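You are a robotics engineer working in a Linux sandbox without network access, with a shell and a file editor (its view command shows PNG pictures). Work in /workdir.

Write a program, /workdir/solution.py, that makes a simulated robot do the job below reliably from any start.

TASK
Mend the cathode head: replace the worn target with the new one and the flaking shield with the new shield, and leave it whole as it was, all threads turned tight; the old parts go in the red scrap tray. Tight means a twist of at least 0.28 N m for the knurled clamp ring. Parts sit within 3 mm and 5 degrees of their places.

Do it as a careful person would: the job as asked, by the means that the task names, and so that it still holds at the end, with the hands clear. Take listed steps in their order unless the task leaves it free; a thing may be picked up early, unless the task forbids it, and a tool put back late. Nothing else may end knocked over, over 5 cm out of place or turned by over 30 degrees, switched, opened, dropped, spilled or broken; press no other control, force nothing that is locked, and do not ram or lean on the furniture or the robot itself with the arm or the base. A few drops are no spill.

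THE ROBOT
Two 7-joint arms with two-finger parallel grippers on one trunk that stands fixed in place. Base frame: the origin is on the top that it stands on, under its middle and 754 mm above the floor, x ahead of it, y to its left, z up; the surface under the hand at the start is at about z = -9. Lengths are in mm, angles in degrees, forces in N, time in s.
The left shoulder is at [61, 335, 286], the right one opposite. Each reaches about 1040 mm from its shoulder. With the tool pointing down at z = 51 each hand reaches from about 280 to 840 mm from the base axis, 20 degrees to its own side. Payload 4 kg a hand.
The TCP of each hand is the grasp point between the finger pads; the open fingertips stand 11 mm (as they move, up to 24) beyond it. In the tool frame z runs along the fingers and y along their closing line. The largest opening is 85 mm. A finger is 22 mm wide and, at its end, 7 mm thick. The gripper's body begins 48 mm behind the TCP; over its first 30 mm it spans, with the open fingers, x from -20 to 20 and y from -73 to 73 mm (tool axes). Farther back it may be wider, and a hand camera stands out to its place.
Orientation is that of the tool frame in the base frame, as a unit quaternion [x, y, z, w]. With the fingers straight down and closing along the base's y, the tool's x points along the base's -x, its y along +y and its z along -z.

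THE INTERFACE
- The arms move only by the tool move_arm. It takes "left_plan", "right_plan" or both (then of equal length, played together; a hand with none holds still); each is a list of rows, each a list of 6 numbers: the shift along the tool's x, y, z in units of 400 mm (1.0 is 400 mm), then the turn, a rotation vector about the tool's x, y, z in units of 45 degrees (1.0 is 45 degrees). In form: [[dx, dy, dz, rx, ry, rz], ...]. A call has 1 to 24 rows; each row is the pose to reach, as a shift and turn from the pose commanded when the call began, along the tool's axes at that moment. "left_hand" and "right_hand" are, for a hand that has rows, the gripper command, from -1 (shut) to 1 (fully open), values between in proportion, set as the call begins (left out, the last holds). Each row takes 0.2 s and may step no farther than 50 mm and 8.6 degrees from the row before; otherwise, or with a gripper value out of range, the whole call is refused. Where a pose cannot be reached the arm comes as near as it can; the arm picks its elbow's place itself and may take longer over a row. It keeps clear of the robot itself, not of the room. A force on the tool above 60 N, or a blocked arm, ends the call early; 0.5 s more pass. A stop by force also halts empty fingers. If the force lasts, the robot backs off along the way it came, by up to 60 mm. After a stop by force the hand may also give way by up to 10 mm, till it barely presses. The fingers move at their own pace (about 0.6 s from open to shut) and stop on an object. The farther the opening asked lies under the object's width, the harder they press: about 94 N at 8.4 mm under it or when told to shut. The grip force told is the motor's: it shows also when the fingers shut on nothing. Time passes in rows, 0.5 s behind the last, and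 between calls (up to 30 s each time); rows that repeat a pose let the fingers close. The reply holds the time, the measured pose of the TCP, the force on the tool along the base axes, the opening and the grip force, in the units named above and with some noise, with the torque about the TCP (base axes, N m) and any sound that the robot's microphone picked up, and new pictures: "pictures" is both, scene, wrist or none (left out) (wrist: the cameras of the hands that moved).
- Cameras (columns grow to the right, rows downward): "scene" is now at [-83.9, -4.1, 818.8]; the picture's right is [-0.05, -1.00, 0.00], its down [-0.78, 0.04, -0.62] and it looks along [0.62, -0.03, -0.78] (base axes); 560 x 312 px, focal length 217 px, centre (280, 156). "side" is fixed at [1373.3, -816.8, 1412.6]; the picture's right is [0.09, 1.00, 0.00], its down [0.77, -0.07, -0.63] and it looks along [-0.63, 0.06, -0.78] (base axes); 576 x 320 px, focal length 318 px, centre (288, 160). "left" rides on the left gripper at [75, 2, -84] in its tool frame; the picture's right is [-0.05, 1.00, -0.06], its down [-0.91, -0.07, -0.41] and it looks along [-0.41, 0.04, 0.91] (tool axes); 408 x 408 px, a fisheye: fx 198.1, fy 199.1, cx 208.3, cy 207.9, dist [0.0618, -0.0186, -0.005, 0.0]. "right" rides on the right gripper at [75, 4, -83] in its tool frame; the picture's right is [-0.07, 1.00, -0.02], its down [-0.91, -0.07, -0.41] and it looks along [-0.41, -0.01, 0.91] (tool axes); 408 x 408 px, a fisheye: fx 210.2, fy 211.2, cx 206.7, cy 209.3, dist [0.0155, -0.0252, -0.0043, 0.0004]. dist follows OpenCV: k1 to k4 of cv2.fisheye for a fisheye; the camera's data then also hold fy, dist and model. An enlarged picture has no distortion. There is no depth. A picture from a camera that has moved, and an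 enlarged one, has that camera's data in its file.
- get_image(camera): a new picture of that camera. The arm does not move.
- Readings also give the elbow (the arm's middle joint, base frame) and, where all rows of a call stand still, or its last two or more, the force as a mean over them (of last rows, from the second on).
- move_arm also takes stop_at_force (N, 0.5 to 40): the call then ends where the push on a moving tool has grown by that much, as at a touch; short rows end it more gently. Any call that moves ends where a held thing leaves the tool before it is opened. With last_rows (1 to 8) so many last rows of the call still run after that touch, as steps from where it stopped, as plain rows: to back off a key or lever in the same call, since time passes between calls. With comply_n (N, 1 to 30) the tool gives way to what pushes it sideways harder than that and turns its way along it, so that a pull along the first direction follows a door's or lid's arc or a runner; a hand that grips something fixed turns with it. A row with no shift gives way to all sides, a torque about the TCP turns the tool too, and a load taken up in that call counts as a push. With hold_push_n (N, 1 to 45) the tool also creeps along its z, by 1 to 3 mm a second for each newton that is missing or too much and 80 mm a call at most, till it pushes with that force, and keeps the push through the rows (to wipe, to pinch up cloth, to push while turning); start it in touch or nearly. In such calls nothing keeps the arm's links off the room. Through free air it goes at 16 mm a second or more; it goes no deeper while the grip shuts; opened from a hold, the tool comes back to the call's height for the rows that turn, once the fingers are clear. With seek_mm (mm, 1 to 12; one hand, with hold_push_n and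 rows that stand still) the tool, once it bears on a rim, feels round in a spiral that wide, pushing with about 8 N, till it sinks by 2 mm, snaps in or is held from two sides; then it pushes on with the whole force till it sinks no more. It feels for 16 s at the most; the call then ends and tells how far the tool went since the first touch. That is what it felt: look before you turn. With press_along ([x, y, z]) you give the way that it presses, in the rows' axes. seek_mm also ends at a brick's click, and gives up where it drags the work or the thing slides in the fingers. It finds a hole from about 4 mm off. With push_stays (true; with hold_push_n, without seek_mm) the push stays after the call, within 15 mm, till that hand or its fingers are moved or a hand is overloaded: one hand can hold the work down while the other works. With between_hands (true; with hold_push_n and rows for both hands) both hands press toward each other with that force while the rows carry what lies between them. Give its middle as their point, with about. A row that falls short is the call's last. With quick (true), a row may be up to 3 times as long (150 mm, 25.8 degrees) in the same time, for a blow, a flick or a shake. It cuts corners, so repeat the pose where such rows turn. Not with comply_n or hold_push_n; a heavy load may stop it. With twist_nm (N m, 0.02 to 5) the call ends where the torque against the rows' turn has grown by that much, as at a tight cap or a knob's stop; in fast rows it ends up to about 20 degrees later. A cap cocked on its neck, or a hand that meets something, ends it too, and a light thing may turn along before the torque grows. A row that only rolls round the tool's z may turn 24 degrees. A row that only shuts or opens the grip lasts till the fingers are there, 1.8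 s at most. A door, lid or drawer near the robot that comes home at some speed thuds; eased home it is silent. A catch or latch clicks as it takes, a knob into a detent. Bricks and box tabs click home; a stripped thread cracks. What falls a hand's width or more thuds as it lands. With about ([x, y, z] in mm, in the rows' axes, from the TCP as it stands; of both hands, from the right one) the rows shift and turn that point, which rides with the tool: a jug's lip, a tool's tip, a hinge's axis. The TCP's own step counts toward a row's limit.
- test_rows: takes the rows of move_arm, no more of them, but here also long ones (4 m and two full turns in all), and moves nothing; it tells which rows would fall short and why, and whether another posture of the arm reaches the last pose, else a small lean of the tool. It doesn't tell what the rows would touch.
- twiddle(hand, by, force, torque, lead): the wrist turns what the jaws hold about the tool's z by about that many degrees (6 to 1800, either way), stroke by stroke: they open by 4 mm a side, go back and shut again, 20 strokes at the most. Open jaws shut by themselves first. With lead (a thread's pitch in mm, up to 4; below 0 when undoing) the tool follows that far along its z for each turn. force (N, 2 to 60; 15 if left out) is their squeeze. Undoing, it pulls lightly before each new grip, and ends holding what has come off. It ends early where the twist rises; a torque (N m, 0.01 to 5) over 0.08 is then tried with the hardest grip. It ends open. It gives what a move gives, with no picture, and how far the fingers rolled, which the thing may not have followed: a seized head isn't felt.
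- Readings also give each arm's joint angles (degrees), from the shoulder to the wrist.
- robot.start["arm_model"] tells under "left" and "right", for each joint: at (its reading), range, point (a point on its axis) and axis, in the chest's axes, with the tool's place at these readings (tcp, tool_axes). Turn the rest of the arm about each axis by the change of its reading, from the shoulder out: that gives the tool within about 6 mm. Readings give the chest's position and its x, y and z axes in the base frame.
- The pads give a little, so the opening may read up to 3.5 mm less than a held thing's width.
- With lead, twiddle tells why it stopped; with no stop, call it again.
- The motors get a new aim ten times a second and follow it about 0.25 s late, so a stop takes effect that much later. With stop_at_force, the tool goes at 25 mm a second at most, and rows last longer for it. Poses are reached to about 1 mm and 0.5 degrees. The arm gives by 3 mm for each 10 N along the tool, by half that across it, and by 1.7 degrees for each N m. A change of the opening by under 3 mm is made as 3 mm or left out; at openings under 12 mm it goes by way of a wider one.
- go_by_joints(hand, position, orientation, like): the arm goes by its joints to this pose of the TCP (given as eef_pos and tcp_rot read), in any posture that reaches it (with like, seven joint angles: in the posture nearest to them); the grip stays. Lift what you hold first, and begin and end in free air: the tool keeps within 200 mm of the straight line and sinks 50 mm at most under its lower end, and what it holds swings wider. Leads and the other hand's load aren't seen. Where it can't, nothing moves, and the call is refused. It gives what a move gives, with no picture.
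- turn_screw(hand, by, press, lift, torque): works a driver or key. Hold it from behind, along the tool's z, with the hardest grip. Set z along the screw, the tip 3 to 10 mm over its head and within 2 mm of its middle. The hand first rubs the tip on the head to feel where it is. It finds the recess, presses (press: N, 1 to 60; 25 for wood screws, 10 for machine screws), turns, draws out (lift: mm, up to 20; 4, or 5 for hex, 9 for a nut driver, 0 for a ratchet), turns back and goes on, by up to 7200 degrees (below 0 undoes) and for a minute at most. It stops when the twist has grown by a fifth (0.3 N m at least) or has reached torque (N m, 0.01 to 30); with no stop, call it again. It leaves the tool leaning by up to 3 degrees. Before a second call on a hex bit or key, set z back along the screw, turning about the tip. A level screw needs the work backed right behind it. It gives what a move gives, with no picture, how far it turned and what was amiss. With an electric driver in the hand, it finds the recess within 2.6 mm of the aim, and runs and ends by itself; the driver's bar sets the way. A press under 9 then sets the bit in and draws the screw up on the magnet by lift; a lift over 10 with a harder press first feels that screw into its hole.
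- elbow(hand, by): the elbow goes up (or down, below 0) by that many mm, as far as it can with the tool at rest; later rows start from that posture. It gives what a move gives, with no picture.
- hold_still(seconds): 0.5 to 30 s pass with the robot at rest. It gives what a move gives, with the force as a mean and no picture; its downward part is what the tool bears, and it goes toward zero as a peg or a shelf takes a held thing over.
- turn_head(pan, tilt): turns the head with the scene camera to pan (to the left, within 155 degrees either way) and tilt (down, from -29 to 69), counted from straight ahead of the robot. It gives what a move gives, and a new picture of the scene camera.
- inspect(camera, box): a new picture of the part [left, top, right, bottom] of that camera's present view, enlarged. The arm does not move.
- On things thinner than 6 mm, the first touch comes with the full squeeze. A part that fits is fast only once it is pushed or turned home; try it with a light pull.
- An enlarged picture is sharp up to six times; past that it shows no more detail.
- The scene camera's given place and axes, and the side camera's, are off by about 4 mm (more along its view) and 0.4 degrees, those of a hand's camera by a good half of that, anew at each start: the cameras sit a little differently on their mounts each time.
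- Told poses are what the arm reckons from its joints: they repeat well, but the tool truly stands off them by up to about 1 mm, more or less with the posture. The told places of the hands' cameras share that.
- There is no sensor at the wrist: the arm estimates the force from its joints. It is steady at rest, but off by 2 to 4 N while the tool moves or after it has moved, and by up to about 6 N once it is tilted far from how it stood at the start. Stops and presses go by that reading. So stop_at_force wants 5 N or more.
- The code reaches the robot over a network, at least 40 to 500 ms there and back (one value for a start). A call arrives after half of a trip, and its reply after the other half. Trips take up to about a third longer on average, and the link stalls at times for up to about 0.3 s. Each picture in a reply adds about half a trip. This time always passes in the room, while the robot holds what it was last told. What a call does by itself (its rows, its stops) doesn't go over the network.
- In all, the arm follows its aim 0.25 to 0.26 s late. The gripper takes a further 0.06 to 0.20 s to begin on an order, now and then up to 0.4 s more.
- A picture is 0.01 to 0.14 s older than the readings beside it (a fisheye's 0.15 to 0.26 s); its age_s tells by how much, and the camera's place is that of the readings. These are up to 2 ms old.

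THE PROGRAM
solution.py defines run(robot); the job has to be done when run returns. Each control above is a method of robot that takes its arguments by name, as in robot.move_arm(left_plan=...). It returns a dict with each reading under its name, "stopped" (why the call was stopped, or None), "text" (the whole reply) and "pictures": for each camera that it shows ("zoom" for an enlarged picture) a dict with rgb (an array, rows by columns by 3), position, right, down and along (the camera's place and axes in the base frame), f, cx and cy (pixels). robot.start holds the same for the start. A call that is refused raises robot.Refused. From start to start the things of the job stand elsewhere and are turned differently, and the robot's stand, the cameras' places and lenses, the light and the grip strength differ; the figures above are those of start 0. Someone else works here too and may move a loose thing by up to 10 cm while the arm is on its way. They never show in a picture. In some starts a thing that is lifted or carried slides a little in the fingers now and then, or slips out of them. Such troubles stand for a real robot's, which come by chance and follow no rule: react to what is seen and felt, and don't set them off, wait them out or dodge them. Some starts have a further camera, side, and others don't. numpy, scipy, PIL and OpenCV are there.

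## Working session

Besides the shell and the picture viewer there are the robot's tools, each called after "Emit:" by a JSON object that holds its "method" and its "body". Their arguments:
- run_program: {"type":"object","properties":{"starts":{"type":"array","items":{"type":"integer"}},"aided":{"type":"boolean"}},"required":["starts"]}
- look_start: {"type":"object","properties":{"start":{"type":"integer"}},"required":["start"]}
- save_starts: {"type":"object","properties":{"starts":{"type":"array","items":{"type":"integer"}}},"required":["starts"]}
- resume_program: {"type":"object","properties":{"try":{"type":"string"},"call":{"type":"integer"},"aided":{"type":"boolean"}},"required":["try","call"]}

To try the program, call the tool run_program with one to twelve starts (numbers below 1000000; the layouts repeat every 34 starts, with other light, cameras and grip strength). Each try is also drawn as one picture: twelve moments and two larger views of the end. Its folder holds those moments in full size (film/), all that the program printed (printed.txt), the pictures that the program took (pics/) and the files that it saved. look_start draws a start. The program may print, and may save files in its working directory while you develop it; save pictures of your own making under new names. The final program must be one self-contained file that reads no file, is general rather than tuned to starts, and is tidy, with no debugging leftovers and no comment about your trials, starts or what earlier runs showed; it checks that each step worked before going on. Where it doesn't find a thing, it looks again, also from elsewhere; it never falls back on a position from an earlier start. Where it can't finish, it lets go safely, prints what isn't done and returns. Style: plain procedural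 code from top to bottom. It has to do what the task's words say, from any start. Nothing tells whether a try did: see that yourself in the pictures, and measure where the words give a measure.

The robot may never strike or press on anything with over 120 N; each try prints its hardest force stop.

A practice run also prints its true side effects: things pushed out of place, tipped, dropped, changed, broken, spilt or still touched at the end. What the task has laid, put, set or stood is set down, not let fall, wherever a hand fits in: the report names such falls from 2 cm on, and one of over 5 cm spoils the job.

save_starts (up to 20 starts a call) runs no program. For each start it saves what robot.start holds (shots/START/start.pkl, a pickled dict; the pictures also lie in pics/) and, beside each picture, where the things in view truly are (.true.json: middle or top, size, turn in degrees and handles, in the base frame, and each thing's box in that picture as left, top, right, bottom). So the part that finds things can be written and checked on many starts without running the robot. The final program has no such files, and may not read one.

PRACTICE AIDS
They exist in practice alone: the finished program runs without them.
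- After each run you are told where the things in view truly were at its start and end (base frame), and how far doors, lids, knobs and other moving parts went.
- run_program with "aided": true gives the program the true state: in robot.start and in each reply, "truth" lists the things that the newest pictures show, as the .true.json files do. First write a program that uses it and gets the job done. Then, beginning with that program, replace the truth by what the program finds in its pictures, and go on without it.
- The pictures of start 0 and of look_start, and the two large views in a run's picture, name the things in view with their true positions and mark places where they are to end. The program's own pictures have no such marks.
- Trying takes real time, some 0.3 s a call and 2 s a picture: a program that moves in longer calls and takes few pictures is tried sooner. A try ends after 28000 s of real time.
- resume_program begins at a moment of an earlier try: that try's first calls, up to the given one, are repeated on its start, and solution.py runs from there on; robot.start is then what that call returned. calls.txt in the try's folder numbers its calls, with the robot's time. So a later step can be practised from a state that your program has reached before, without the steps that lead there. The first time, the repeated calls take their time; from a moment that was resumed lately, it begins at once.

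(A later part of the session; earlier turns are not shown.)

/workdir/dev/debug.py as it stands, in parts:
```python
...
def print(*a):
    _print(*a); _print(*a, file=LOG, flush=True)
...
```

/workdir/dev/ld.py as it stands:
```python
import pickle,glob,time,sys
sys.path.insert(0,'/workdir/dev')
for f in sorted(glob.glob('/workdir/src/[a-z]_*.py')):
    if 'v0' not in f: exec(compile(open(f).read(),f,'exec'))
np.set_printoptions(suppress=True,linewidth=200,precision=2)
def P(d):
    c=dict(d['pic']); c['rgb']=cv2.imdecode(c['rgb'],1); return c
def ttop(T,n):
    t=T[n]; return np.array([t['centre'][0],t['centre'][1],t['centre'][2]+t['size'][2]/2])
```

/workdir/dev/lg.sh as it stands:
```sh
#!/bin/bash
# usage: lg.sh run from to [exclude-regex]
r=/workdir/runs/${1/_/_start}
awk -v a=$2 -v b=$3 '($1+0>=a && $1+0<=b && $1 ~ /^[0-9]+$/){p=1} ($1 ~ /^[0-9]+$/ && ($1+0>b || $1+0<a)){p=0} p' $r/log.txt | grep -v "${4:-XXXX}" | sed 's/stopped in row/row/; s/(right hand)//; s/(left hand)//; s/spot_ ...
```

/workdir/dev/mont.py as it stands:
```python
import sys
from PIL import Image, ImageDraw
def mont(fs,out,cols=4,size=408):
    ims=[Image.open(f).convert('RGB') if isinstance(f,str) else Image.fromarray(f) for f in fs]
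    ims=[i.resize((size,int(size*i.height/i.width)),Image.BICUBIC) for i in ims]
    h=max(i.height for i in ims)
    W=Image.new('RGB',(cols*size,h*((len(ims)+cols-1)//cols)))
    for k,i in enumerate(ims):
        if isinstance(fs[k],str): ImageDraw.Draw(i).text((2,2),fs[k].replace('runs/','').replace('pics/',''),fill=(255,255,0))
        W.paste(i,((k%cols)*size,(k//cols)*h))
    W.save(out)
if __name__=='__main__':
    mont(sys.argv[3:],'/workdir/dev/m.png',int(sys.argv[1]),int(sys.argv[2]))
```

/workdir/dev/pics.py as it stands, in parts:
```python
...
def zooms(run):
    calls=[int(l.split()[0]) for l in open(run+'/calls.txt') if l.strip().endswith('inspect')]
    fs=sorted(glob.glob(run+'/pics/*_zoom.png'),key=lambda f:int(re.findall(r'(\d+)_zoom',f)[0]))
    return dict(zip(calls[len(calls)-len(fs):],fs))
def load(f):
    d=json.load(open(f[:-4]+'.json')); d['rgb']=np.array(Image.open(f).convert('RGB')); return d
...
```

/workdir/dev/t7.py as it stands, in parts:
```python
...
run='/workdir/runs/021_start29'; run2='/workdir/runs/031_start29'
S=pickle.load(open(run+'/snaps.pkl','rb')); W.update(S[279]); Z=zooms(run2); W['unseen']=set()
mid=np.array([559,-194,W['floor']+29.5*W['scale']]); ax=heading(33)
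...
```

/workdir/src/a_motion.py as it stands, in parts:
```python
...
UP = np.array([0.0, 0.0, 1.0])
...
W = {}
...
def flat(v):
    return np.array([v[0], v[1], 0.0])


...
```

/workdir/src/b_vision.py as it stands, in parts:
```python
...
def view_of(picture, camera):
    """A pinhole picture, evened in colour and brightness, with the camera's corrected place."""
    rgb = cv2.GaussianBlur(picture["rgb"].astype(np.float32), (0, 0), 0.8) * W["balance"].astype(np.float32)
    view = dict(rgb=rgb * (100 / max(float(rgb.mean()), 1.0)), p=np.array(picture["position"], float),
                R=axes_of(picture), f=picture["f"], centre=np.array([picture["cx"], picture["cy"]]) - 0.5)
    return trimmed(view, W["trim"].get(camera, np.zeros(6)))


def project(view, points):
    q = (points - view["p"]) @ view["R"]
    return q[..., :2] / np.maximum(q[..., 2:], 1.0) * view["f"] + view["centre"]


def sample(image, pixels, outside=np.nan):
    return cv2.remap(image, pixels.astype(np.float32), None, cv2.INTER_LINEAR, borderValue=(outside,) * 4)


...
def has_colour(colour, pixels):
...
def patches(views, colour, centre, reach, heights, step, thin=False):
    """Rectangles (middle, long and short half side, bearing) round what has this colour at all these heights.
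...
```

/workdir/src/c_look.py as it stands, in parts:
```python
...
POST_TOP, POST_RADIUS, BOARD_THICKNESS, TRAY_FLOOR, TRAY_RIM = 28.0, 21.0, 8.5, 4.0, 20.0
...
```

Emit:
{"method": "run_program", "body": {"starts": [68,69,70,71,72,73,74,75,76,77,78,79], "aided": true}}

```text
start 68: the program ran to its end; ended at 500 s after 259 calls; force stops 0; side effects: none; picture: runs/036_start68/film.png
truly, at the start (base frame, mm): cathode head middle [712.0, -75.0, 19.0], turned -6.0 degrees; new target middle [488.0, -87.0, 4.0], turned -89.0 degrees; new shield middle [549.0, -220.0, 13.0], turned -23.0 degrees; flaking shield middle [712.0, -75.0, 35.0], turned -6.0 degrees; scrap tray top [892.0, -109.0, 3.0], turned 180.0 degrees; sputter leaflet middle [760.0, 205.0, 114.0], turned -7.0 degrees; blue lab t-shirt middle [205.0, -58.0, 34.0], its own corners (two of the hem, then the upper outer ends) [[299.0, -61.0, -6.0], [192.0, -76.0, -8.0], [300.0, 61.0, 2.0], [267.0, -125.0, -8.0]], the middle of its top edge [99.0, -13.0, -5.0], 12% lying open; sputter head kit board middle [714.0, -42.0, -5.0], turned -7.0 degrees
truly, at the end (base frame, mm): cathode head middle [713.0, -75.0, 19.0], turned -6.0 degrees; new target middle [713.0, -74.0, 43.0], turned -98.0 degrees; knurled clamp ring middle [713.0, -75.0, 41.0], turned -15.0 degrees; new shield middle [713.0, -75.0, 35.0], turned -14.0 degrees; worn target middle [855.0, -129.0, 8.0], turned -58.0 degrees; flaking shield middle [923.0, -96.0, 25.0], turned -12.0 degrees; scrap tray top [893.0, -108.0, 3.0], turned 180.0 degrees
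The new parts are on and the old ones in the tray. The clamp ring bore 0.72 N m.

start 69: the program ran to its end; ended at 512 s after 270 calls; force stops 0; side effects: none; picture: runs/036_start69/film.png
truly, at the start (base frame, mm): cathode head middle [734.0, -90.0, 27.0], turned 22.0 degrees; new target middle [713.0, -267.0, 11.0], turned 70.0 degrees; knurled clamp ring middle [734.0, -90.0, 51.0], turned 22.0 degrees; new shield middle [461.0, -171.0, 29.0], turned 10.0 degrees; worn target middle [734.0, -90.0, 54.0], turned 22.0 degrees; flaking shield middle [734.0, -90.0, 44.0], turned 22.0 degrees; scrap tray top [907.0, -212.0, 9.0], turned 166.0 degrees; sputter leaflet middle [769.0, 131.0, 129.0], turned -13.0 degrees; sputter head kit board middle [707.0, -122.0, 1.0], turned -11.0 degrees
truly, at the end (base frame, mm): cathode head middle [735.0, -90.0, 27.0], turned 22.0 degrees; new target middle [735.0, -90.0, 54.0], turned 9.0 degrees; knurled clamp ring middle [735.0, -90.0, 51.0], turned -69.0 degrees; new shield middle [735.0, -90.0, 44.0], turned 83.0 degrees; worn target middle [859.0, -225.0, 15.0], turned -35.0 degrees; flaking shield middle [940.0, -219.0, 33.0], turned 10.0 degrees; scrap tray top [907.0, -212.0, 9.0], turned 166.0 degrees
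The new parts are on and the old ones in the tray. The clamp ring bore 0.81 N m.

start 70: the program ran to its end; ended at 555 s after 279 calls; force stops 0; side effects: none; picture: runs/036_start70/film.png
truly, at the start (base frame, mm): cathode head middle [719.0, 97.0, 20.0], turned -9.0 degrees; new target middle [460.0, 63.0, 5.0], turned -89.0 degrees; knurled clamp ring middle [719.0, 97.0, 41.0], turned -9.0 degrees; new shield middle [531.0, -62.0, 21.0], turned -32.0 degrees; worn target middle [719.0, 97.0, 44.0], turned -9.0 degrees; flaking shield middle [719.0, 97.0, 35.0], turned -9.0 degrees; scrap tray top [921.0, 92.0, 4.0], turned -165.0 degrees; sputter leaflet middle [646.0, 358.0, 118.0], turned 8.0 degrees; blue lab t-shirt middle [208.0, -31.0, 36.0], its own corners (two of the hem, then the upper outer ends) [[299.0, -8.0, -4.0], [200.0, -51.0, -6.0], [267.0, 109.0, 4.0], [285.0, -79.0, -7.0]], the middle of its top edge [93.0, -16.0, -3.0], 12% lying open; sputter head kit board middle [700.0, 104.0, -4.0], turned 9.0 degrees
truly, at the end (base frame, mm): cathode head middle [721.0, 97.0, 20.0], turned -9.0 degrees; new target middle [722.0, 97.0, 44.0], turned -75.0 degrees; knurled clamp ring middle [721.0, 97.0, 41.0], turned 41.0 degrees; new shield middle [721.0, 97.0, 35.0], turned -12.0 degrees; worn target middle [878.0, 103.0, 9.0], turned -20.0 degrees; flaking shield middle [955.0, 91.0, 25.0], turned -5.0 degrees; scrap tray top [922.0, 92.0, 4.0], turned -165.0 degrees
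The new parts are on and the old ones in the tray. The clamp ring bore 0.73 N m.

start 71: the program ran to its end; ended at 177 s after 101 calls; force stops 0; side effects: none; picture: runs/036_start71/film.png
truly, at the start (base frame, mm): cathode head middle [652.0, 97.0, 20.0], turned 10.0 degrees; new target middle [701.0, -29.0, 4.0], turned 179.0 degrees; knurled clamp ring middle [652.0, 97.0, 43.0], turned 10.0 degrees; new shield middle [575.0, -53.0, 22.0], turned 23.0 degrees; worn target middle [652.0, 97.0, 46.0], turned 10.0 degrees; flaking shield middle [652.0, 97.0, 37.0], turned 10.0 degrees; scrap tray top [866.0, 76.0, 3.0], turned -162.0 degrees; sputter leaflet middle [694.0, 351.0, 117.0], turned 8.0 degrees; sputter head kit board middle [681.0, 94.0, -5.0], turned 7.0 degrees; blue lab t-shirt middle [186.0, -28.0, 34.0], its own corners (two of the hem, then the upper outer ends) [[278.0, -8.0, -6.0], [178.0, -48.0, -8.0], [249.0, 110.0, 2.0], [262.0, -79.0, -8.0]], the middle of its top edge [72.0, -11.0, -5.0], 12% lying open
truly, at the end (base frame, mm): cathode head middle [908.0, 78.0, 39.0], turned 14.0 degrees; new target middle [701.0, -29.0, 4.0], turned 179.0 degrees; new shield middle [575.0, -53.0, 22.0], turned 23.0 degrees; flaking shield middle [908.0, 78.0, 56.0], turned 14.0 degrees; scrap tray top [949.0, 90.0, 3.0], turned -148.0 degrees
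Stopped because the scrap tray is nowhere to be seen. Not done: scrapping the flaking shield; taking the clamp ring off; scrapping the worn target; putting the new target in; putting the clamp ring on; tightening the clamp ring; putting the new shield on; pressing the new shield home; a last look at the flaking shield; a last look at the worn target

start 72: the program ran to its end; ended at 513 s after 275 calls; force stops 0; side effects: none; picture: runs/036_start72/film.png
truly, at the start (base frame, mm): cathode head middle [368.0, -174.0, 24.0], turned -78.0 degrees; new target middle [262.0, -22.0, 10.0], turned -180.0 degrees; knurled clamp ring middle [368.0, -174.0, 46.0], turned 65.0 degrees; new shield middle [182.0, -15.0, 23.0], turned 179.0 degrees; worn target middle [368.0, -174.0, 48.0], turned -78.0 degrees; flaking shield middle [368.0, -174.0, 39.0], turned -78.0 degrees; scrap tray top [348.0, -396.0, 9.0], turned 111.0 degrees; sputter head kit board middle [372.0, -179.0, 1.0], turned -81.0 degrees; sputter leaflet middle [640.0, -118.0, 134.0], turned -81.0 degrees; red scrap tray middle [348.0, -396.0, 14.0], turned 111.0 degrees; blue lab t-shirt middle [238.0, 313.0, 41.0], its own corners (two of the hem, then the upper outer ends) [[260.0, 222.0, 1.0], [218.0, 321.0, -1.0], [378.0, 253.0, 9.0], [190.0, 236.0, -2.0]], the middle of its top edge [253.0, 427.0, 2.0], 12% lying open
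truly, at the end (base frame, mm): cathode head middle [369.0, -173.0, 24.0], turned -78.0 degrees; new target middle [369.0, -173.0, 48.0], turned 162.0 degrees; knurled clamp ring middle [369.0, -173.0, 45.0], turned -179.0 degrees; new shield middle [369.0, -173.0, 39.0], turned 122.0 degrees; worn target middle [314.0, -365.0, 14.0], turned -127.0 degrees; flaking shield middle [371.0, -423.0, 30.0], turned -121.0 degrees; scrap tray top [348.0, -396.0, 9.0], turned 111.0 degrees
Trying again: the clamp ring is not in the fingers
The new parts are on and the old ones in the tray. The clamp ring bore 0.77 N m.

start 73: the program ran to its end; ended at 499 s after 266 calls; force stops 0; side effects: none; picture: runs/036_start73/film.png
truly, at the start (base frame, mm): cathode head middle [667.0, 119.0, 21.0], turned -3.0 degrees; new target middle [477.0, -35.0, 3.0], turned -160.0 degrees; knurled clamp ring middle [667.0, 119.0, 44.0], turned -102.0 degrees; new shield middle [553.0, 53.0, 22.0], turned -13.0 degrees; worn target middle [667.0, 119.0, 46.0], turned -3.0 degrees; flaking shield middle [667.0, 119.0, 37.0], turned -3.0 degrees; scrap tray top [860.0, 162.0, 3.0], turned -160.0 degrees; blue lab t-shirt middle [177.0, -3.0, 35.0], its own corners (two of the hem, then the upper outer ends) [[267.0, 25.0, -5.0], [171.0, -24.0, -7.0], [228.0, 140.0, 3.0], [257.0, -47.0, -7.0]], the middle of its top edge [62.0, 5.0, -4.0], 12% lying open; sputter leaflet middle [586.0, 421.0, 125.0], turned 15.0 degrees; sputter head kit board middle [650.0, 156.0, -5.0], turned 14.0 degrees
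truly, at the end (base frame, mm): cathode head middle [668.0, 119.0, 21.0], turned -3.0 degrees; new target middle [668.0, 119.0, 46.0], turned -136.0 degrees; knurled clamp ring middle [668.0, 119.0, 43.0], turned 172.0 degrees; new shield middle [668.0, 119.0, 37.0], turned -4.0 degrees; worn target middle [813.0, 167.0, 9.0], turned 64.0 degrees; flaking shield middle [890.0, 173.0, 26.0], turned 5.0 degrees; scrap tray top [860.0, 162.0, 3.0], turned -160.0 degrees
The new parts are on and the old ones in the tray. The clamp ring bore 0.69 N m.

start 74: the program ran to its end; ended at 475 s after 256 calls; force stops 0; side effects: none; picture: runs/036_start74/film.png
truly, at the start (base frame, mm): cathode head middle [688.0, 115.0, 23.0], turned -3.0 degrees; new target middle [535.0, 4.0, 8.0], turned 33.0 degrees; new shield middle [479.0, 47.0, 24.0], turned 105.0 degrees; worn target middle [688.0, 115.0, 47.0], turned -3.0 degrees; flaking shield middle [688.0, 115.0, 38.0], turned -3.0 degrees; scrap tray top [867.0, 147.0, 7.0], turned -176.0 degrees; sputter leaflet middle [608.0, 408.0, 135.0], turned 11.0 degrees; blue lab t-shirt middle [179.0, -13.0, 39.0], its own corners (two of the hem, then the upper outer ends) [[269.0, 13.0, -1.0], [172.0, -34.0, -3.0], [233.0, 129.0, 7.0], [258.0, -58.0, -4.0]], the middle of its top edge [64.0, -3.0, 0.0], 12% lying open; sputter head kit board middle [665.0, 141.0, -1.0], turned 11.0 degrees
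truly, at the end (base frame, mm): cathode head middle [688.0, 114.0, 23.0], turned -3.0 degrees; new target middle [689.0, 114.0, 47.0], turned 47.0 degrees; knurled clamp ring middle [688.0, 114.0, 44.0], turned 141.0 degrees; new shield middle [688.0, 114.0, 38.0], turned 120.0 degrees; worn target middle [815.0, 172.0, 12.0], turned 49.0 degrees; flaking shield middle [914.0, 135.0, 29.0], turned 3.0 degrees; scrap tray top [868.0, 147.0, 7.0], turned -176.0 degrees
The new parts are on and the old ones in the tray. The clamp ring bore 0.74 N m.

start 75: the program ran to its end; ended at 466 s after 263 calls; force stops 0; side effects: none; picture: runs/036_start75/film.png
truly, at the start (base frame, mm): cathode head middle [303.0, -362.0, 23.0], turned -74.0 degrees; new target middle [195.0, -245.0, 7.0], turned -95.0 degrees; knurled clamp ring middle [303.0, -362.0, 44.0], turned -74.0 degrees; new shield middle [183.0, -176.0, 24.0], turned 98.0 degrees; worn target middle [303.0, -362.0, 47.0], turned -74.0 degrees; flaking shield middle [303.0, -362.0, 38.0], turned -74.0 degrees; scrap tray top [252.0, -596.0, 6.0], turned 97.0 degrees; red scrap tray middle [252.0, -596.0, 12.0], turned 97.0 degrees; sputter leaflet middle [561.0, -389.0, 117.0], turned -91.0 degrees; sputter head kit board middle [303.0, -376.0, -2.0], turned -92.0 degrees; blue lab t-shirt middle [247.0, 122.0, 38.0], its own corners (two of the hem, then the upper outer ends) [[254.0, 28.0, -2.0], [228.0, 133.0, -4.0], [375.0, 39.0, 6.0], [186.0, 53.0, -5.0]], the middle of its top edge [281.0, 232.0, -1.0], 12% lying open
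truly, at the end (base frame, mm): cathode head middle [303.0, -364.0, 23.0], turned -74.0 degrees; new target middle [302.0, -363.0, 47.0], turned -75.0 degrees; knurled clamp ring middle [303.0, -364.0, 44.0], turned -37.0 degrees; new shield middle [303.0, -364.0, 38.0], turned 39.0 degrees; worn target middle [223.0, -545.0, 11.0], turned -103.0 degrees; flaking shield middle [263.0, -640.0, 28.0], turned -124.0 degrees; scrap tray top [252.0, -596.0, 6.0], turned 97.0 degrees
The new parts are on and the old ones in the tray. The clamp ring bore 0.77 N m.

start 76: the program ran to its end; ended at 594 s after 298 calls; force stops 0; side effects: none; picture: runs/036_start76/film.png
truly, at the start (base frame, mm): cathode head middle [712.0, 74.0, 22.0], turned -8.0 degrees; new target middle [662.0, -48.0, 6.0], turned -128.0 degrees; knurled clamp ring middle [712.0, 74.0, 46.0], turned -8.0 degrees; new shield middle [482.0, -78.0, 24.0], turned 153.0 degrees; worn target middle [712.0, 74.0, 48.0], turned -8.0 degrees; flaking shield middle [712.0, 74.0, 39.0], turned -8.0 degrees; scrap tray top [899.0, -11.0, 4.0], turned -180.0 degrees; blue lab t-shirt middle [184.0, -39.0, 35.0], its own corners (two of the hem, then the upper outer ends) [[278.0, -29.0, -5.0], [174.0, -58.0, -7.0], [263.0, 91.0, 3.0], [254.0, -97.0, -7.0]], the middle of its top edge [73.0, -8.0, -4.0], 12% lying open; sputter leaflet middle [710.0, 300.0, 126.0], turned 0.0 degrees; sputter head kit board middle [703.0, 30.0, -4.0], turned 2.0 degrees
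truly, at the end (base frame, mm): cathode head middle [712.0, 75.0, 22.0], turned -9.0 degrees; new target middle [712.0, 75.0, 48.0], turned -119.0 degrees; knurled clamp ring middle [712.0, 75.0, 46.0], turned -143.0 degrees; new shield middle [712.0, 75.0, 39.0], turned 169.0 degrees; worn target middle [851.0, 9.0, 10.0], turned 37.0 degrees; flaking shield middle [935.0, -20.0, 28.0], turned -8.0 degrees; scrap tray top [899.0, -11.0, 4.0], turned -180.0 degrees
The new parts are on and the old ones in the tray. The clamp ring bore 0.58 N m.

start 77: the program ran to its end; ended at 309 s after 178 calls; force stops 0; side effects: none; picture: runs/036_start77/film.png
truly, at the start (base frame, mm): cathode head middle [669.0, 70.0, 27.0], turned -2.0 degrees; new target middle [541.0, 17.0, 12.0], turned 177.0 degrees; new shield middle [500.0, -26.0, 28.0], turned 26.0 degrees; worn target middle [669.0, 70.0, 50.0], turned -2.0 degrees; flaking shield middle [669.0, 70.0, 41.0], turned -2.0 degrees; scrap tray top [908.0, 51.0, 11.0], turned -171.0 degrees; blue lab t-shirt middle [188.0, -22.0, 42.0], its own corners (two of the hem, then the upper outer ends) [[280.0, -3.0, 2.0], [180.0, -42.0, 0.0], [253.0, 115.0, 11.0], [263.0, -73.0, 0.0]], the middle of its top edge [74.0, -3.0, 4.0], 12% lying open; sputter leaflet middle [704.0, 359.0, 135.0], turned 7.0 degrees; sputter head kit board middle [685.0, 93.0, 3.0], turned 7.0 degrees
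truly, at the end (base frame, mm): cathode head middle [670.0, 69.0, 27.0], turned -2.0 degrees; new target middle [541.0, 17.0, 12.0], turned 177.0 degrees; knurled clamp ring middle [544.0, 140.0, 17.0], turned 114.0 degrees; new shield middle [500.0, -26.0, 28.0], turned 26.0 degrees; worn target middle [857.0, 67.0, 16.0], turned -12.0 degrees; flaking shield middle [946.0, 46.0, 32.0], turned 4.0 degrees; scrap tray top [909.0, 51.0, 11.0], turned -171.0 degrees
Stopped because the scrap tray is nowhere to be seen. Not done: scrapping the worn target; putting the new target in; putting the clamp ring on; tightening the clamp ring; putting the new shield on; pressing the new shield home; a last look at the flaking shield; a last look at the worn target

start 78: the program ran to its end; ended at 546 s after 295 calls; force stops 0; side effects: none; picture: runs/036_start78/film.png
truly, at the start (base frame, mm): cathode head middle [735.0, 141.0, 20.0], turned 16.0 degrees; new target middle [530.0, -33.0, 5.0], turned -80.0 degrees; new shield middle [550.0, 62.0, 21.0], turned 151.0 degrees; flaking shield middle [735.0, 141.0, 35.0], turned 16.0 degrees; scrap tray top [901.0, 180.0, 4.0], turned -154.0 degrees; sputter leaflet middle [628.0, 430.0, 128.0], turned 13.0 degrees; blue lab t-shirt middle [223.0, -6.0, 36.0], its own corners (two of the hem, then the upper outer ends) [[312.0, 25.0, -4.0], [217.0, -26.0, -6.0], [270.0, 139.0, 4.0], [304.0, -47.0, -7.0]], the middle of its top edge [107.0, 0.0, -3.0], 12% lying open; sputter head kit board middle [700.0, 164.0, -4.0], turned 15.0 degrees
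truly, at the end (base frame, mm): cathode head middle [766.0, 152.0, 20.0], turned 29.0 degrees; new target middle [766.0, 152.0, 44.0], turned -46.0 degrees; knurled clamp ring middle [766.0, 152.0, 41.0], turned -47.0 degrees; new shield middle [766.0, 152.0, 35.0], turned 158.0 degrees; worn target middle [868.0, 189.0, 9.0], turned 3.0 degrees; flaking shield middle [952.0, 185.0, 25.0], turned 19.0 degrees; scrap tray top [916.0, 185.0, 3.0], turned -157.0 degrees
Trying again: the new target is not in the fingers
The new parts are on and the old ones in the tray. The clamp ring bore 0.79 N m.

start 79: the program ran to its end; ended at 694 s after 329 calls; force stops 0; side effects: none; picture: runs/036_start79/film.png
truly, at the start (base frame, mm): cathode head middle [669.0, 110.0, 24.0], turned 28.0 degrees; new target middle [702.0, -64.0, 9.0], turned -60.0 degrees; knurled clamp ring middle [669.0, 110.0, 46.0], turned 28.0 degrees; new shield middle [540.0, -53.0, 26.0], turned 118.0 degrees; worn target middle [669.0, 110.0, 48.0], turned 28.0 degrees; flaking shield middle [669.0, 110.0, 40.0], turned 28.0 degrees; scrap tray top [933.0, 50.0, 8.0], turned 26.0 degrees; sputter leaflet middle [665.0, 340.0, 120.0], turned 5.0 degrees; sputter head kit board middle [694.0, 74.0, 0.0], turned 8.0 degrees; blue lab t-shirt middle [187.0, -23.0, 40.0], its own corners (two of the hem, then the upper outer ends) [[280.0, -7.0, 0.0], [178.0, -43.0, -2.0], [257.0, 112.0, 8.0], [261.0, -77.0, -3.0]], the middle of its top edge [74.0, 0.0, 1.0], 12% lying open
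truly, at the end (base frame, mm): cathode head middle [670.0, 110.0, 24.0], turned 29.0 degrees; new target middle [670.0, 110.0, 48.0], turned -49.0 degrees; knurled clamp ring middle [670.0, 110.0, 46.0], turned -37.0 degrees; new shield middle [670.0, 110.0, 40.0], turned 137.0 degrees; worn target middle [885.0, 50.0, 13.0], turned 30.0 degrees; flaking shield middle [966.0, 57.0, 30.0], turned -24.0 degrees; scrap tray top [933.0, 50.0, 8.0], turned 26.0 degrees
Trying again: the flaking shield still holds on to the head
The new parts are on and the old ones in the tray. The clamp ring bore 0.78 N m.
```

```bash
cd /workdir && W=200 dev/lg.sh 036_71 0 60 "plan_grip\|still_there" | head -70
```

```text
 0 0 > survey
 11 20 find_kit -> None {[678.95 86.17 0. ],[342.1 141.06],6.94} {[868.53 66.15 0. ],[90.57 61.67],16.93} scale 1.02 head[637.52 87.42 31.11] new target[695.94 -35.87 15.73] new shield[574.33 -59.59 4
 11 20 > sight left head
 13 41 head [637.52 87.42 31.11] 40 -> True [651.46 96.83 22.2 ] tilt 0.0 q [1.0] TRUE [652.0, 97.0] [-2.0, 42.0] tilt 0 yaw 10.0
 15 44 head [651.46 96.83 22.2 ] 20 -> True [651.5 96.87 19.01] tilt 0.0 q [1.0] TRUE [652.0, 97.0] [-2.0, 42.0] tilt 0 yaw 10.0
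 17 49 head [651.5 96.87 19.01] 20 -> True [650.89 96.05 16.37] tilt 0.4 q [0.86] TRUE [652.0, 97.0] [-2.0, 42.0] tilt 0 yaw 10.0
 20 58 head [650.89 96.05 16.37] 20 -> True [652.51 97.64 16.6 ] tilt 0.4 q [0.88] TRUE [652.0, 97.0] [-2.0, 42.0] tilt 0 yaw 10.0
 22 63 head [652.51 97.64 16.6 ] 20 -> True [652.75 95.88 16.25] tilt 0.2 q [0.99] TRUE [652.0, 97.0] [-2.0, 42.0] tilt 0 yaw 10.0
 25 66 move {'stop_at_f': '6'} [594.9, 119.4, 37.1] R(az-22,lean0.3) F [-0.3, 0.2, 0.5] T 0.07 w 0.0 g 39.0 row 15 : FORCE
 26 72 calibrate left -> None trim [-0.68 0.06 -1.04 0.1 0.06 0.12] scale 1.0438 floor -1.5 bal [0.9 0.96 1.17]
 26 72 > scrap flaking shield
 28 75 sight_tray left -> None {[867.36 74.38 0. ],[92.37 61.8 ],17.35}
 28 75 > sight left new shield
 30 79 new shield [574.33 -59.59 47.6 ] 40 -> True [575.54 -53.38 42.88] tilt 0.6 q [0.97] TRUE [575.0, -53.0] [-2.0, 45.0] tilt 0 yaw 23.0
 30 79 > sight left new target
 32 82 new target [695.94 -35.87 15.73] 40 -> True [700.57 -28.69 11.57] tilt 2.1 q [1.0] TRUE [701.0, -29.0] [-2.0, 10.0] tilt 0 yaw 179.0
 32 82 > sight left head
 34 85 head [652.26 96.5 13.1 ] 40 -> True [652.39 96.38 12.77] tilt 0.0 q [1.0] TRUE [652.0, 97.0] [-2.0, 42.0] tilt 0 yaw 10.0
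 34 85 > move_part flaking shield tray
 34 85 > fetch left flaking shield tray
 36 93 flaking shield [652.4 96.4 59.85] 16 -> True [652.26 96.14 60.78] tilt 0.6 q [0.99] TRUE [652.0, 97.0] [13.0, 60.0] tilt 0 yaw 10.0
 38 95 move {'stop_at_f': '8'} [649.9, 96.7, 50.8] R(az-22,lean29.9) F [-0.9, -0.4, -0.9] T 0.04 w 74.3 g 0.1 
 39 97 move {'left_hand': '0.27'} [650.0, 97.5, 51.3] R(az-22,lean30.4) F [-1.9, 2.6, 0.3] T -0.07 w 61.5 g 47.1 
 47 110 move {'stop_at_f': '10'} [649.7, 96.9, 55.1] R(az-21,lean29.7) F [-1.1, -0.9, -17.2] T -0.02 w 61.5 g 47.1 
 48 112 head [652.39 96.38 12.77] 12 -> True [651.59 95.54 16.92] tilt 0.1 q [0.84] TRUE [651.0, 96.0] [2.0, 46.0] tilt 0 yaw 10.0
 50 115 measure_hold left -> True (flaking shield,[6.83 0.2 -6.91],[0.5 0. -0.87]) q [0.82] w 61.5
 50 115 > set_down left tray
 52 122 measure_hold left -> True (flaking shield,[8.42 0.58 -6.36],[0.56 0.01 -0.82]) q [0.82] w 61.1
 54 124 measure_hold left -> True (flaking shield,[8.67 0.68 -6.41],[0.58 0.01 -0.81]) q [0.8] w 61.1
 55 124 move {'stop_at_f': '6'} [906.5, 79.0, 69.7] R(az-16,lean35.2) F [-3.3, 0.5, -4.6] T -0.21 w 61.1 g 47.4 row 3 : FORCE
 55 126 > release left
 56 126 move {'left_hand': '0.68'} [904.3, 79.3, 65.4] R(az-16,lean35.5) F [-1.1, 0.2, -0.1] T -0.18 w 71.6 g 0.0 
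 59 136 > survey
```

```bash
cd /workdir && W=200 dev/lg.sh 036_77 0 200 "plan_grip\|still_there\| move \|seat_error\| head " | head -70
```

```text
 0 0 > survey
 11 19 find_kit -> None {[677.02 101.11 0. ],[344.2 141.75],6.68} {[903.27 59.86 0. ],[84.07 61.87],9.46} scale 0.94 head[665.64 77.78 13.71] new target[537.37 25.07 11.7 ] new shield[502.55 -17.83 36
 11 19 > sight left head
 26 71 calibrate left -> None trim [-1.97 1.47 -3.84 0.08 -0.1 0.02] scale 0.9454 floor 6.8 bal [0.89 0.97 1.19]
 26 71 > scrap flaking shield
 28 74 sight_tray left -> None {[907.23 51.14 0. ],[85.09 61.87],9.46}
 28 74 > sight left new shield
 30 76 new shield [502.55 -17.83 36.62] 40 -> True [500.03 -25.79 48.37] tilt 1.6 q [1.0] TRUE [500.0, -26.0] [7.0, 49.0] tilt 0 yaw 26.0
 30 76 > sight left new target
 32 78 new target [537.37 25.07 11.7 ] 40 -> True [540.69 16.57 16.65] tilt 0.2 q [1.0] TRUE [541.0, 17.0] [7.0, 17.0] tilt 0 yaw 177.0
 32 78 > sight left head
 34 80 > move_part flaking shield tray
 34 80 > fetch left flaking shield tray
 36 89 flaking shield [668.67 69.53 61.8 ] 16 -> True [670.39 70.18 63.04] tilt 4.2 q [0.91] TRUE [669.0, 70.0] [20.0, 63.0] tilt 0 yaw -2.0
 45 102 measure_hold left -> True (flaking shield,[8.74 0.22 -1.57],[0.68 0.08 -0.73]) q [0.75] w 55.6
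 45 102 > set_down left tray
 48 109 measure_hold left -> True (flaking shield,[9.15 -0.66 -1.56],[0.74 -0.07 -0.67]) q [0.82] w 55.6
 50 112 measure_hold left -> True (flaking shield,[8.86 -0.4 -2.03],[0.67 -0.01 -0.74]) q [0.79] w 55.6
 52 114 measure_hold left -> True (flaking shield,[9.18 -0.4 -1.15],[0.75 -0.07 -0.66]) q [0.81] w 55.6
 53 117 > release left
 57 125 sight_tray left -> None {[907.83 52.5 0. ],[85.5 60.43],9.46}
 57 125 > sight left flaking shield
 59 126 flaking shield [947.04 47.26 53.82] 40 -> True [947.56 45.92 50.61] tilt 0.2 q [0.88] TRUE [946.0, 46.0] [11.0, 54.0] tilt 0 yaw 4.0
 59 126 > take_ring_off
 59 126 > unscrew_ring
 59 126 > sight left head
 94 199 > move_part clamp ring board
 94 199 > fetch left clamp ring board
 97 206 clamp ring [670.62 69.96 57.55] 16 -> True [670.63 69.56 61. ] tilt 0.2 q [0.88] TRUE [670.0, 69.0] [40.0, 61.0] tilt 0 yaw 112.0
 105 216 measure_hold left -> True (clamp ring,[-0.9 -0.24 7.21],[0.01 -0. -1. ]) q [0.94] w 46.8
 105 216 > set_down left board
 107 220 measure_hold left -> True (clamp ring,[-0.89 -0.07 7.32],[0.01 -0. -1. ]) q [0.93] w 46.8
 108 223 > release left
 110 226 > scrap worn target
 113 230 sight_tray left -> None {[908.04 51.28 0. ],[85.92 61.67],9.46}
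 113 230 > sight left head
 115 233 > move_part worn target tray
 115 233 > fetch left worn target tray
 117 241 worn target [669.53 69.19 54.41] 16 -> True [670.38 69.78 54.78] tilt 0.3 q [0.96] TRUE [670.0, 69.0] [45.0, 55.0] tilt 0 yaw -2.0
 125 250 measure_hold left -> True (worn target,[-0.15 -0.07 20.88],[0.36 0. -0.93]) q [0.92] w 35.6
 125 250 > set_down left tray
 130 256 measure_hold left -> True (worn target,[-0.36 0.04 20.73],[0.36 0. -0.93]) q [0.96] w 35.6
 131 261 > release left
 136 269 > survey
 147 280 > survey
 158 290 > survey
 169 302 > survey
Stopped because the scrap tray is nowhere to be seen. Not done: scrapping the worn target; putting the new target in; putting the clamp ring on; tightening the clamp ring; putting the new shield on; p
 178 308 END cpu 31
```

```bash
cd /workdir && W=150 dev/lg.sh 036_78 0 300 "plan_grip\|still_there" | grep " head \[" | awk '{print $1,$2,$(NF-8),$(NF-7),$(NF-6),$(NF-1),$NF}' | uniq -f2 | head -40
```

```text
13 40 TRUE [735.0, 141.0] yaw 16.0
44 101 TRUE [736.0, 141.0] yaw 16.0
215 397 TRUE [736.0, 140.0] yaw 16.0
239 458 TRUE [737.0, 140.0] yaw 16.0
263 498 TRUE [765.0, 152.0] yaw 29.0
284 530 TRUE [766.0, 152.0] yaw 29.0
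```

```bash
cd /workdir && W=200 dev/lg.sh 036_78 236 266 "plan_grip\|still_there"; W=200 dev/lg.sh 036_79 34 75 "plan_grip\|still_there"
```

```text
 236 444 move {'hold_push': '12.96', 'twist_nm': '0.35'} [736.8, 139.5, 57.7] R(az-77,lean0.1) F [-0.4, -0.5, 1.8] T -0.37 w 47.9 g 43.2 row 18 : TWIST
 237 451 move {'left_hand': '0.44'} [736.9, 139.7, 57.6] R(az-76,lean0.1) F [2.0, 1.0, 0.5] T -0.08 w 61.5 g 0.1 
 239 458 head [737.2 140.07 13.14] 14 -> True [736.91 139.75 12.79] tilt 0.1 q [0.68] TRUE [737.0, 140.0] [0.0, 40.0] tilt 0 yaw 16.0
 239 458 seat_error left clamp ring -> (0.15,0.16,0.12) 
 241 459 move {'left_hand': '-0.15'} [736.7, 139.7, 57.7] R(az117,lean0.3) F [3.2, 1.3, 0.0] T 0.03 w 47.9 g 88.9 
 243 462 move {'twist_nm': '0.65'} [736.7, 139.6, 57.7] R(az112,lean0.3) F [2.5, -1.5, 1.4] T -0.04 w 47.9 g 88.4 row 9 : TWIST
 246 468 move {'left_hand': '0.44'} [736.7, 139.7, 57.5] R(az112,lean0.3) F [1.3, -1.3, 1.1] T -0.1 w 60.9 g 0.0 
 247 470 wring left 20.00 -> 0.79 
 248 472 > mount new shield 4.00
 248 472 > sight left new shield
 251 478 new shield [550.66 61.62 43.35] 40 -> True [551.06 61.54 43.47] tilt 1.6 q [1.0] TRUE [551.0, 62.0] [0.0, 43.0] tilt 0 yaw 151.0
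 251 478 > fetch left new shield head
 253 483 new shield [551.06 61.54 43.47] 16 -> True [550.37 61.54 42.69] tilt 0.2 q [1.0] TRUE [551.0, 62.0] [0.0, 43.0] tilt 0 yaw 151.0
 255 485 move {'stop_at_f': '8'} [550.2, 61.3, 39.4] R(az-29,lean3.1) F [-0.1, 0.0, -0.2] T -0.03 w 69.7 g 0.1 
 256 487 move {'left_hand': '0.16'} [550.2, 61.1, 39.4] R(az-28,lean3.2) F [0.8, -0.2, 2.0] T 0.06 w 56.8 g 69.7 
 258 490 measure_hold left -> True (new shield,[0.35 0.4 -2.75],[0.06 0. -1. ]) q [0.85] w 56.8
 260 496 measure_hold left -> True (new shield,[-9.55 -0.45 11.24],[0.06 -0.14 -0.99]) q [0.83] w 57.1
 262 498 measure_hold left -> True (new shield,[-9.72 -0.38 11.32],[0.07 -0.14 -0.99]) q [0.84] w 57.1
 263 498 head [736.91 139.75 12.79] 12 -> False TRUE [765.0, 152.0] [0.0, 40.0] tilt 0 yaw 29.0
 264 498 head [736.91 139.75 12.79] 120 -> True [765.63 151.46 12.87] tilt 0.1 q [0.78] TRUE [765.0, 152.0] [0.0, 40.0] tilt 0 yaw 29.0
 266 502 measure_hold left -> True (new shield,[-10. -0.41 11.32],[0.07 -0.14 -0.99]) q [0.84] w 57.1
 34 89 head [668.78 110.43 17.4 ] 40 -> True [668.39 110.88 16.79] tilt 0.0 q [1.0] TRUE [669.0, 110.0] [4.0, 45.0] tilt 0 yaw 28.0
 34 89 > move_part flaking shield tray
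 34 89 > fetch left flaking shield tray
 36 97 flaking shield [668.41 110.88 60.61] 16 -> True [669.39 110.59 61.95] tilt 3.1 q [0.91] TRUE [669.0, 110.0] [18.0, 61.0] tilt 0 yaw 28.0
 38 99 move {'stop_at_f': '8'} [664.5, 112.1, 54.0] R(az-20,lean45.0) F [-3.2, -0.1, 1.8] T -0.01 w 70.0 g 0.1 
 39 102 move {'left_hand': '0.17'} [664.1, 111.8, 53.9] R(az-20,lean45.0) F [-1.8, -1.0, 1.7] T -0.01 w 56.9 g 44.1 
 47 115 move {'stop_at_f': '10'} [664.1, 112.5, 58.5] R(az-20,lean44.6) F [1.2, -1.9, -15.1] T 0.06 w 56.9 g 43.6 
 48 117 head [668.39 110.88 16.79] 12 -> True [668.39 110.95 21.93] tilt 0.2 q [0.76] TRUE [669.0, 111.0] [8.0, 50.0] tilt 0 yaw 28.0
 49 119 > release left
 50 119 move {'left_hand': '0.58'} [665.3, 112.0, 54.3] R(az-20,lean45.1) F [1.0, -1.2, 1.6] T 0.03 w 67.1 g 0.2 
Trying again: the flaking shield still holds on to the head
 51 124 > scrap flaking shield
 53 127 sight_tray left -> None {[932.46 49.77 0. ],[82.05 59.06],25.56}
 53 127 > sight left head
 55 130 head [668.39 110.95 21.93] 40 -> True [669.25 111.07 16.67] tilt 0.0 q [1.0] TRUE [670.0, 110.0] [4.0, 45.0] tilt 0 yaw 29.0
 55 130 > move_part flaking shield board
 55 130 > fetch left flaking shield board
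 57 135 flaking shield [669.24 111.07 60.49] 16 -> True [669.89 110.64 61.24] tilt 0.3 q [0.92] TRUE [670.0, 110.0] [18.0, 61.0] tilt 0 yaw 28.0
 59 136 move {'stop_at_f': '8'} [669.7, 110.7, 55.3] R(az36,lean0.2) F [0.6, -0.4, -0.2] T 0.06 w 70.0 g 0.0 
 60 139 move {'left_hand': '0.17'} [669.8, 110.8, 55.8] R(az36,lean0.2) F [0.8, -0.8, -0.2] T 0.05 w 56.9 g 44.3 
 60 140 > pull_off left flaking shield
 61 140 move {'left_hand': '0.07'} [669.8, 110.8, 55.8] R(az36,lean0.2) F [0.9, -0.8, -0.1] T 0.05 w 56.9 g 43.6 
 66 153 move {'stop_at_f': '6'} [625.6, 79.0, 41.2] R(az-54,lean38.2) F [-2.1, -1.3, 1.4] T -0.02 w 0.0 g 35.9 row 7 : FORCE
 67 155 move {'hold_push': '42', 'push_stay': 'True', 'press_alo': '(-0.00,0.62,0.79)'} [627.3, 80.0, 39.8] R(az-54,lean39.6) F [-16.3, -14.6, 41.0] T 0.11 w 0.0 g 36.0 
 68 157 move {} [669.7, 110.7, 62.4] R(az36,lean0.2) F [0.5, 0.7, -0.3] T 0.03 w 56.9 g 44.1 heard: pop
```

```bash
cd /workdir && cat dev/pics.py; ls runs/036_start77/pics | sed -n '60,110p' | tr '\n' ' '; python dev/pics.py 036_77 113 135 146 157 168
```

```text
import sys,glob,json,re
import numpy as np
from PIL import Image
sys.path.insert(0,'/workdir/dev')
def zooms(run):
    calls=[int(l.split()[0]) for l in open(run+'/calls.txt') if l.strip().endswith('inspect')]
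    fs=sorted(glob.glob(run+'/pics/*_zoom.png'),key=lambda f:int(re.findall(r'(\d+)_zoom',f)[0]))
    return dict(zip(calls[len(calls)-len(fs):],fs))
def load(f):
    d=json.load(open(f[:-4]+'.json')); d['rgb']=np.array(Image.open(f).convert('RGB')); return d
if __name__=='__main__':
    from mont import mont
    fs=[]
    for a in sys.argv[1:]:
        if '_' in a: Z=zooms('/workdir/runs/'+a.replace('_','_start'))
        else: fs.append(Z[int(a)])
    mont(fs,'/workdir/dev/m.png',min(len(fs),4),408 if len(fs)<5 else 340)
078_zoom.png 084_zoom.json 084_zoom.png 091_zoom.json 091_zoom.png 099_zoom.json 099_zoom.png 106_zoom.json 106_zoom.png 113_zoom.json 113_zoom.png 115_zoom.json 115_zoom.png 118_zoom.json 118_zoom.png 125_zoom.json 125_zoom.png 127_zoom.json 127_zoom.png 130_zoom.json 130_zoom.png 136_zoom.json 136_zoom.png 139_zoom.json 139_zoom.png 141_zoom.json 141_zoom.png 148_zoom.json 148_zoom.png 150_zoom.json 150_zoom.png 151_zoom.json 151_zoom.png 152_zoom.json 152_zoom.png 153_zoom.json 153_zoom.png 155_zoom.json 155_zoom.png 162_zoom.json 162_zoom.png 165_scene.json 165_scene.png 166_zoom.json 166_zoom.png 167_zoom.json 167_zoom.png 168_zoom.json 168_zoom.png 169_zoom.json 169_zoom.png Traceback (most recent call last):
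  File "/workdir/dev/pics.py", line 16, in <module>
    else: fs.append(Z[int(a)])
                    ~^^^^^^^^
KeyError: 135
```

```bash
cd /workdir && sed -n '130,150p' runs/036_start77/calls.txt | tr '\n' ';'; ls runs/036_start77/pics | grep png | tr '\n' ' '; python - <<'E'
import sys; sys.path.insert(0,'dev')
from mont import mont
r='runs/036_start77/pics/'
mont([r+f'{k}_zoom.png' for k in ('113','136','148','162')],'dev/m.png',4,408)
E
```

```text
130 255.6 s inspect;131 261.2 s move_arm;132 262.2 s move_arm;133 264.2 s move_arm;134 265.5 s move_arm;135 269.1 s move_arm;136 269.2 s inspect;137 270.1 s move_arm;138 273.4 s go_by_joints;139 274.6 s turn_head;140 274.8 s inspect;141 275.0 s inspect;142 275.1 s inspect;143 275.3 s inspect;144 275.5 s inspect;145 275.7 s inspect;146 280.0 s move_arm;147 280.1 s inspect;148 281.0 s move_arm;149 284.2 s go_by_joints;150 285.6 s turn_head;000_left.png 000_right.png 000_scene.png 000_side.png 007_scene.png 008_zoom.png 009_zoom.png 010_zoom.png 011_zoom.png 012_zoom.png 013_zoom.png 016_zoom.png 018_zoom.png 021_zoom.png 025_zoom.png 028_zoom.png 035_zoom.png 038_zoom.png 040_zoom.png 042_zoom.png 045_zoom.png 054_zoom.png 056_zoom.png 060_zoom.png 062_zoom.png 065_zoom.png 071_zoom.png 073_zoom.png 076_zoom.png 078_zoom.png 084_zoom.png 091_zoom.png 099_zoom.png 106_zoom.png 113_zoom.png 115_zoom.png 118_zoom.png 125_zoom.png 127_zoom.png 130_zoom.png 136_zoom.png 139_zoom.png 141_zoom.png 148_zoom.png 150_zoom.png 151_zoom.png 152_zoom.png 153_zoom.png 155_zoom.png 162_zoom.png 165_scene.png 166_zoom.png 167_zoom.png 168_zoom.png 169_zoom.png 170_zoom.png 171_zoom.png 173_zoom.png 176_scene.png 177_zoom.png 178_zoom.png 179_zoom.png 180_zoom.png 181_zoom.png 182_zoom.png 184_zoom.png 187_scene.png 188_zoom.png 189_zoom.png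 190_zoom.png 191_zoom.png 192_zoom.png 193_zoom.png 195_zoom.png 198_scene.png 199_zoom.png 200_zoom.png 201_zoom.png 202_zoom.png 203_zoom.png 204_zoom.png 
```

View /workdir/dev/m.png

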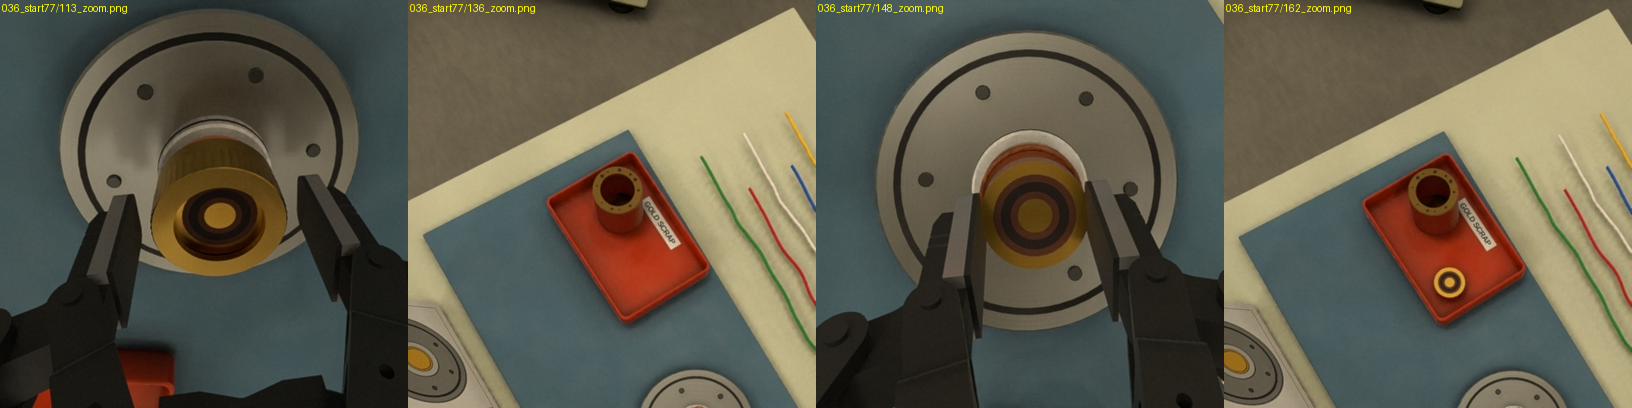

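```bash
cd /workdir && cat dev/t7.py | head -30; cat > dev/t8.py <<'E'
import sys,pickle; sys.path.insert(0,'/workdir/dev')
import glob
exec(''.join(open(f).read() for f in sorted(glob.glob('/workdir/src/[a-z]_*.py'))))
from pics import zooms, load
from PIL import Image
run='/workdir/runs/'+sys.argv[1].replace('_','_start'); call=int(sys.argv[2])
S=pickle.load(open(run+'/snaps.pkl','rb')); k=max(c for c in S if c<=call); W.update(S[k])
v=view_of(load(zooms(run)[call]),W['hand'])
near=W['tray']['middle']; step=2.5; reach=260
ticks = np.arange(-reach, reach, step)
ground = np.stack(np.meshgrid(ticks, ticks, [0.0]), -1)[:, :, 0] + flat(near)
ims=[]
for z in [W["floor"], W["floor"] + TRAY_RIM]:
    px=sample(v["rgb"], project(v, ground + z * UP), 0)
    ims+= [np.clip(px,0,255).astype(np.uint8), np.dstack([has_colour('red',px).astype(np.uint8)*255]*3)]
Image.fromarray(np.hstack(ims)).resize((208*8,416),0).save('/workdir/dev/m.png')
for thin in (True,False): print(patches([v],'red',near,reach,[W["floor"], W["floor"] + TRAY_RIM],2.5,thin))
E
python dev/t8.py 036_77 136
```

```text
exec(open('/workdir/dev/ld.py').read())
from pics import zooms,load
run='/workdir/runs/021_start29'; run2='/workdir/runs/031_start29'
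S=pickle.load(open(run+'/snaps.pkl','rb')); W.update(S[279]); Z=zooms(run2); W['unseen']=set()
mid=np.array([559,-194,W['floor']+29.5*W['scale']]); ax=heading(33)
name='new shield'; h=shape(name,'height')/2
for c in (289,290,293,294,295):
    v=view_of(load(Z[c]),'right')
    s=1 if unit(v['p']-mid)@ax>0 else -1
    face=SHAPES[name]['faces'][s<0]
    f=fit(v,face[2],mid+s*h*ax,s*ax,4.0)
    print(c,s,'fit',(f[0]-h*f[1]).round(),(s*f[1]).round(2),round(f[2],2),'colour',colour_share(v,face,f[0][None],f[1][None],24), np.median(face_pixels(v,face,f[0][None],f[1][None],24)[0],0))
    f=recognise(v,name,(on_board(name,mid)+7*UP,UP),grid(24,3.0),cone(UP,180),3.0,0.38)
    print('   ',[(middle_of(name,a,b).round().tolist(),b.round(2).tolist(),round(q,2)) for a,b,q in f[:3]])
[{'middle': array([901.44537735,  86.28990173,   0.        ]), 'half': array([84.43004608, 26.13902807]), 'bearing': 8.972626686096191}]
[{'middle': array([915.60625839,  89.38800812,   0.        ]), 'half': array([56.53275967, 22.77050972]), 'bearing': 3.5763344764709473}, {'middle': array([849.38793945,  24.42167282,   0.        ]), 'half': array([32.07480907, 18.71739268]), 'bearing': 99.46232223510742}, {'middle': array([837.83386993,  87.49597549,   0.        ]), 'half': array([16.25, 13.75]), 'bearing': 180.0}]
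```

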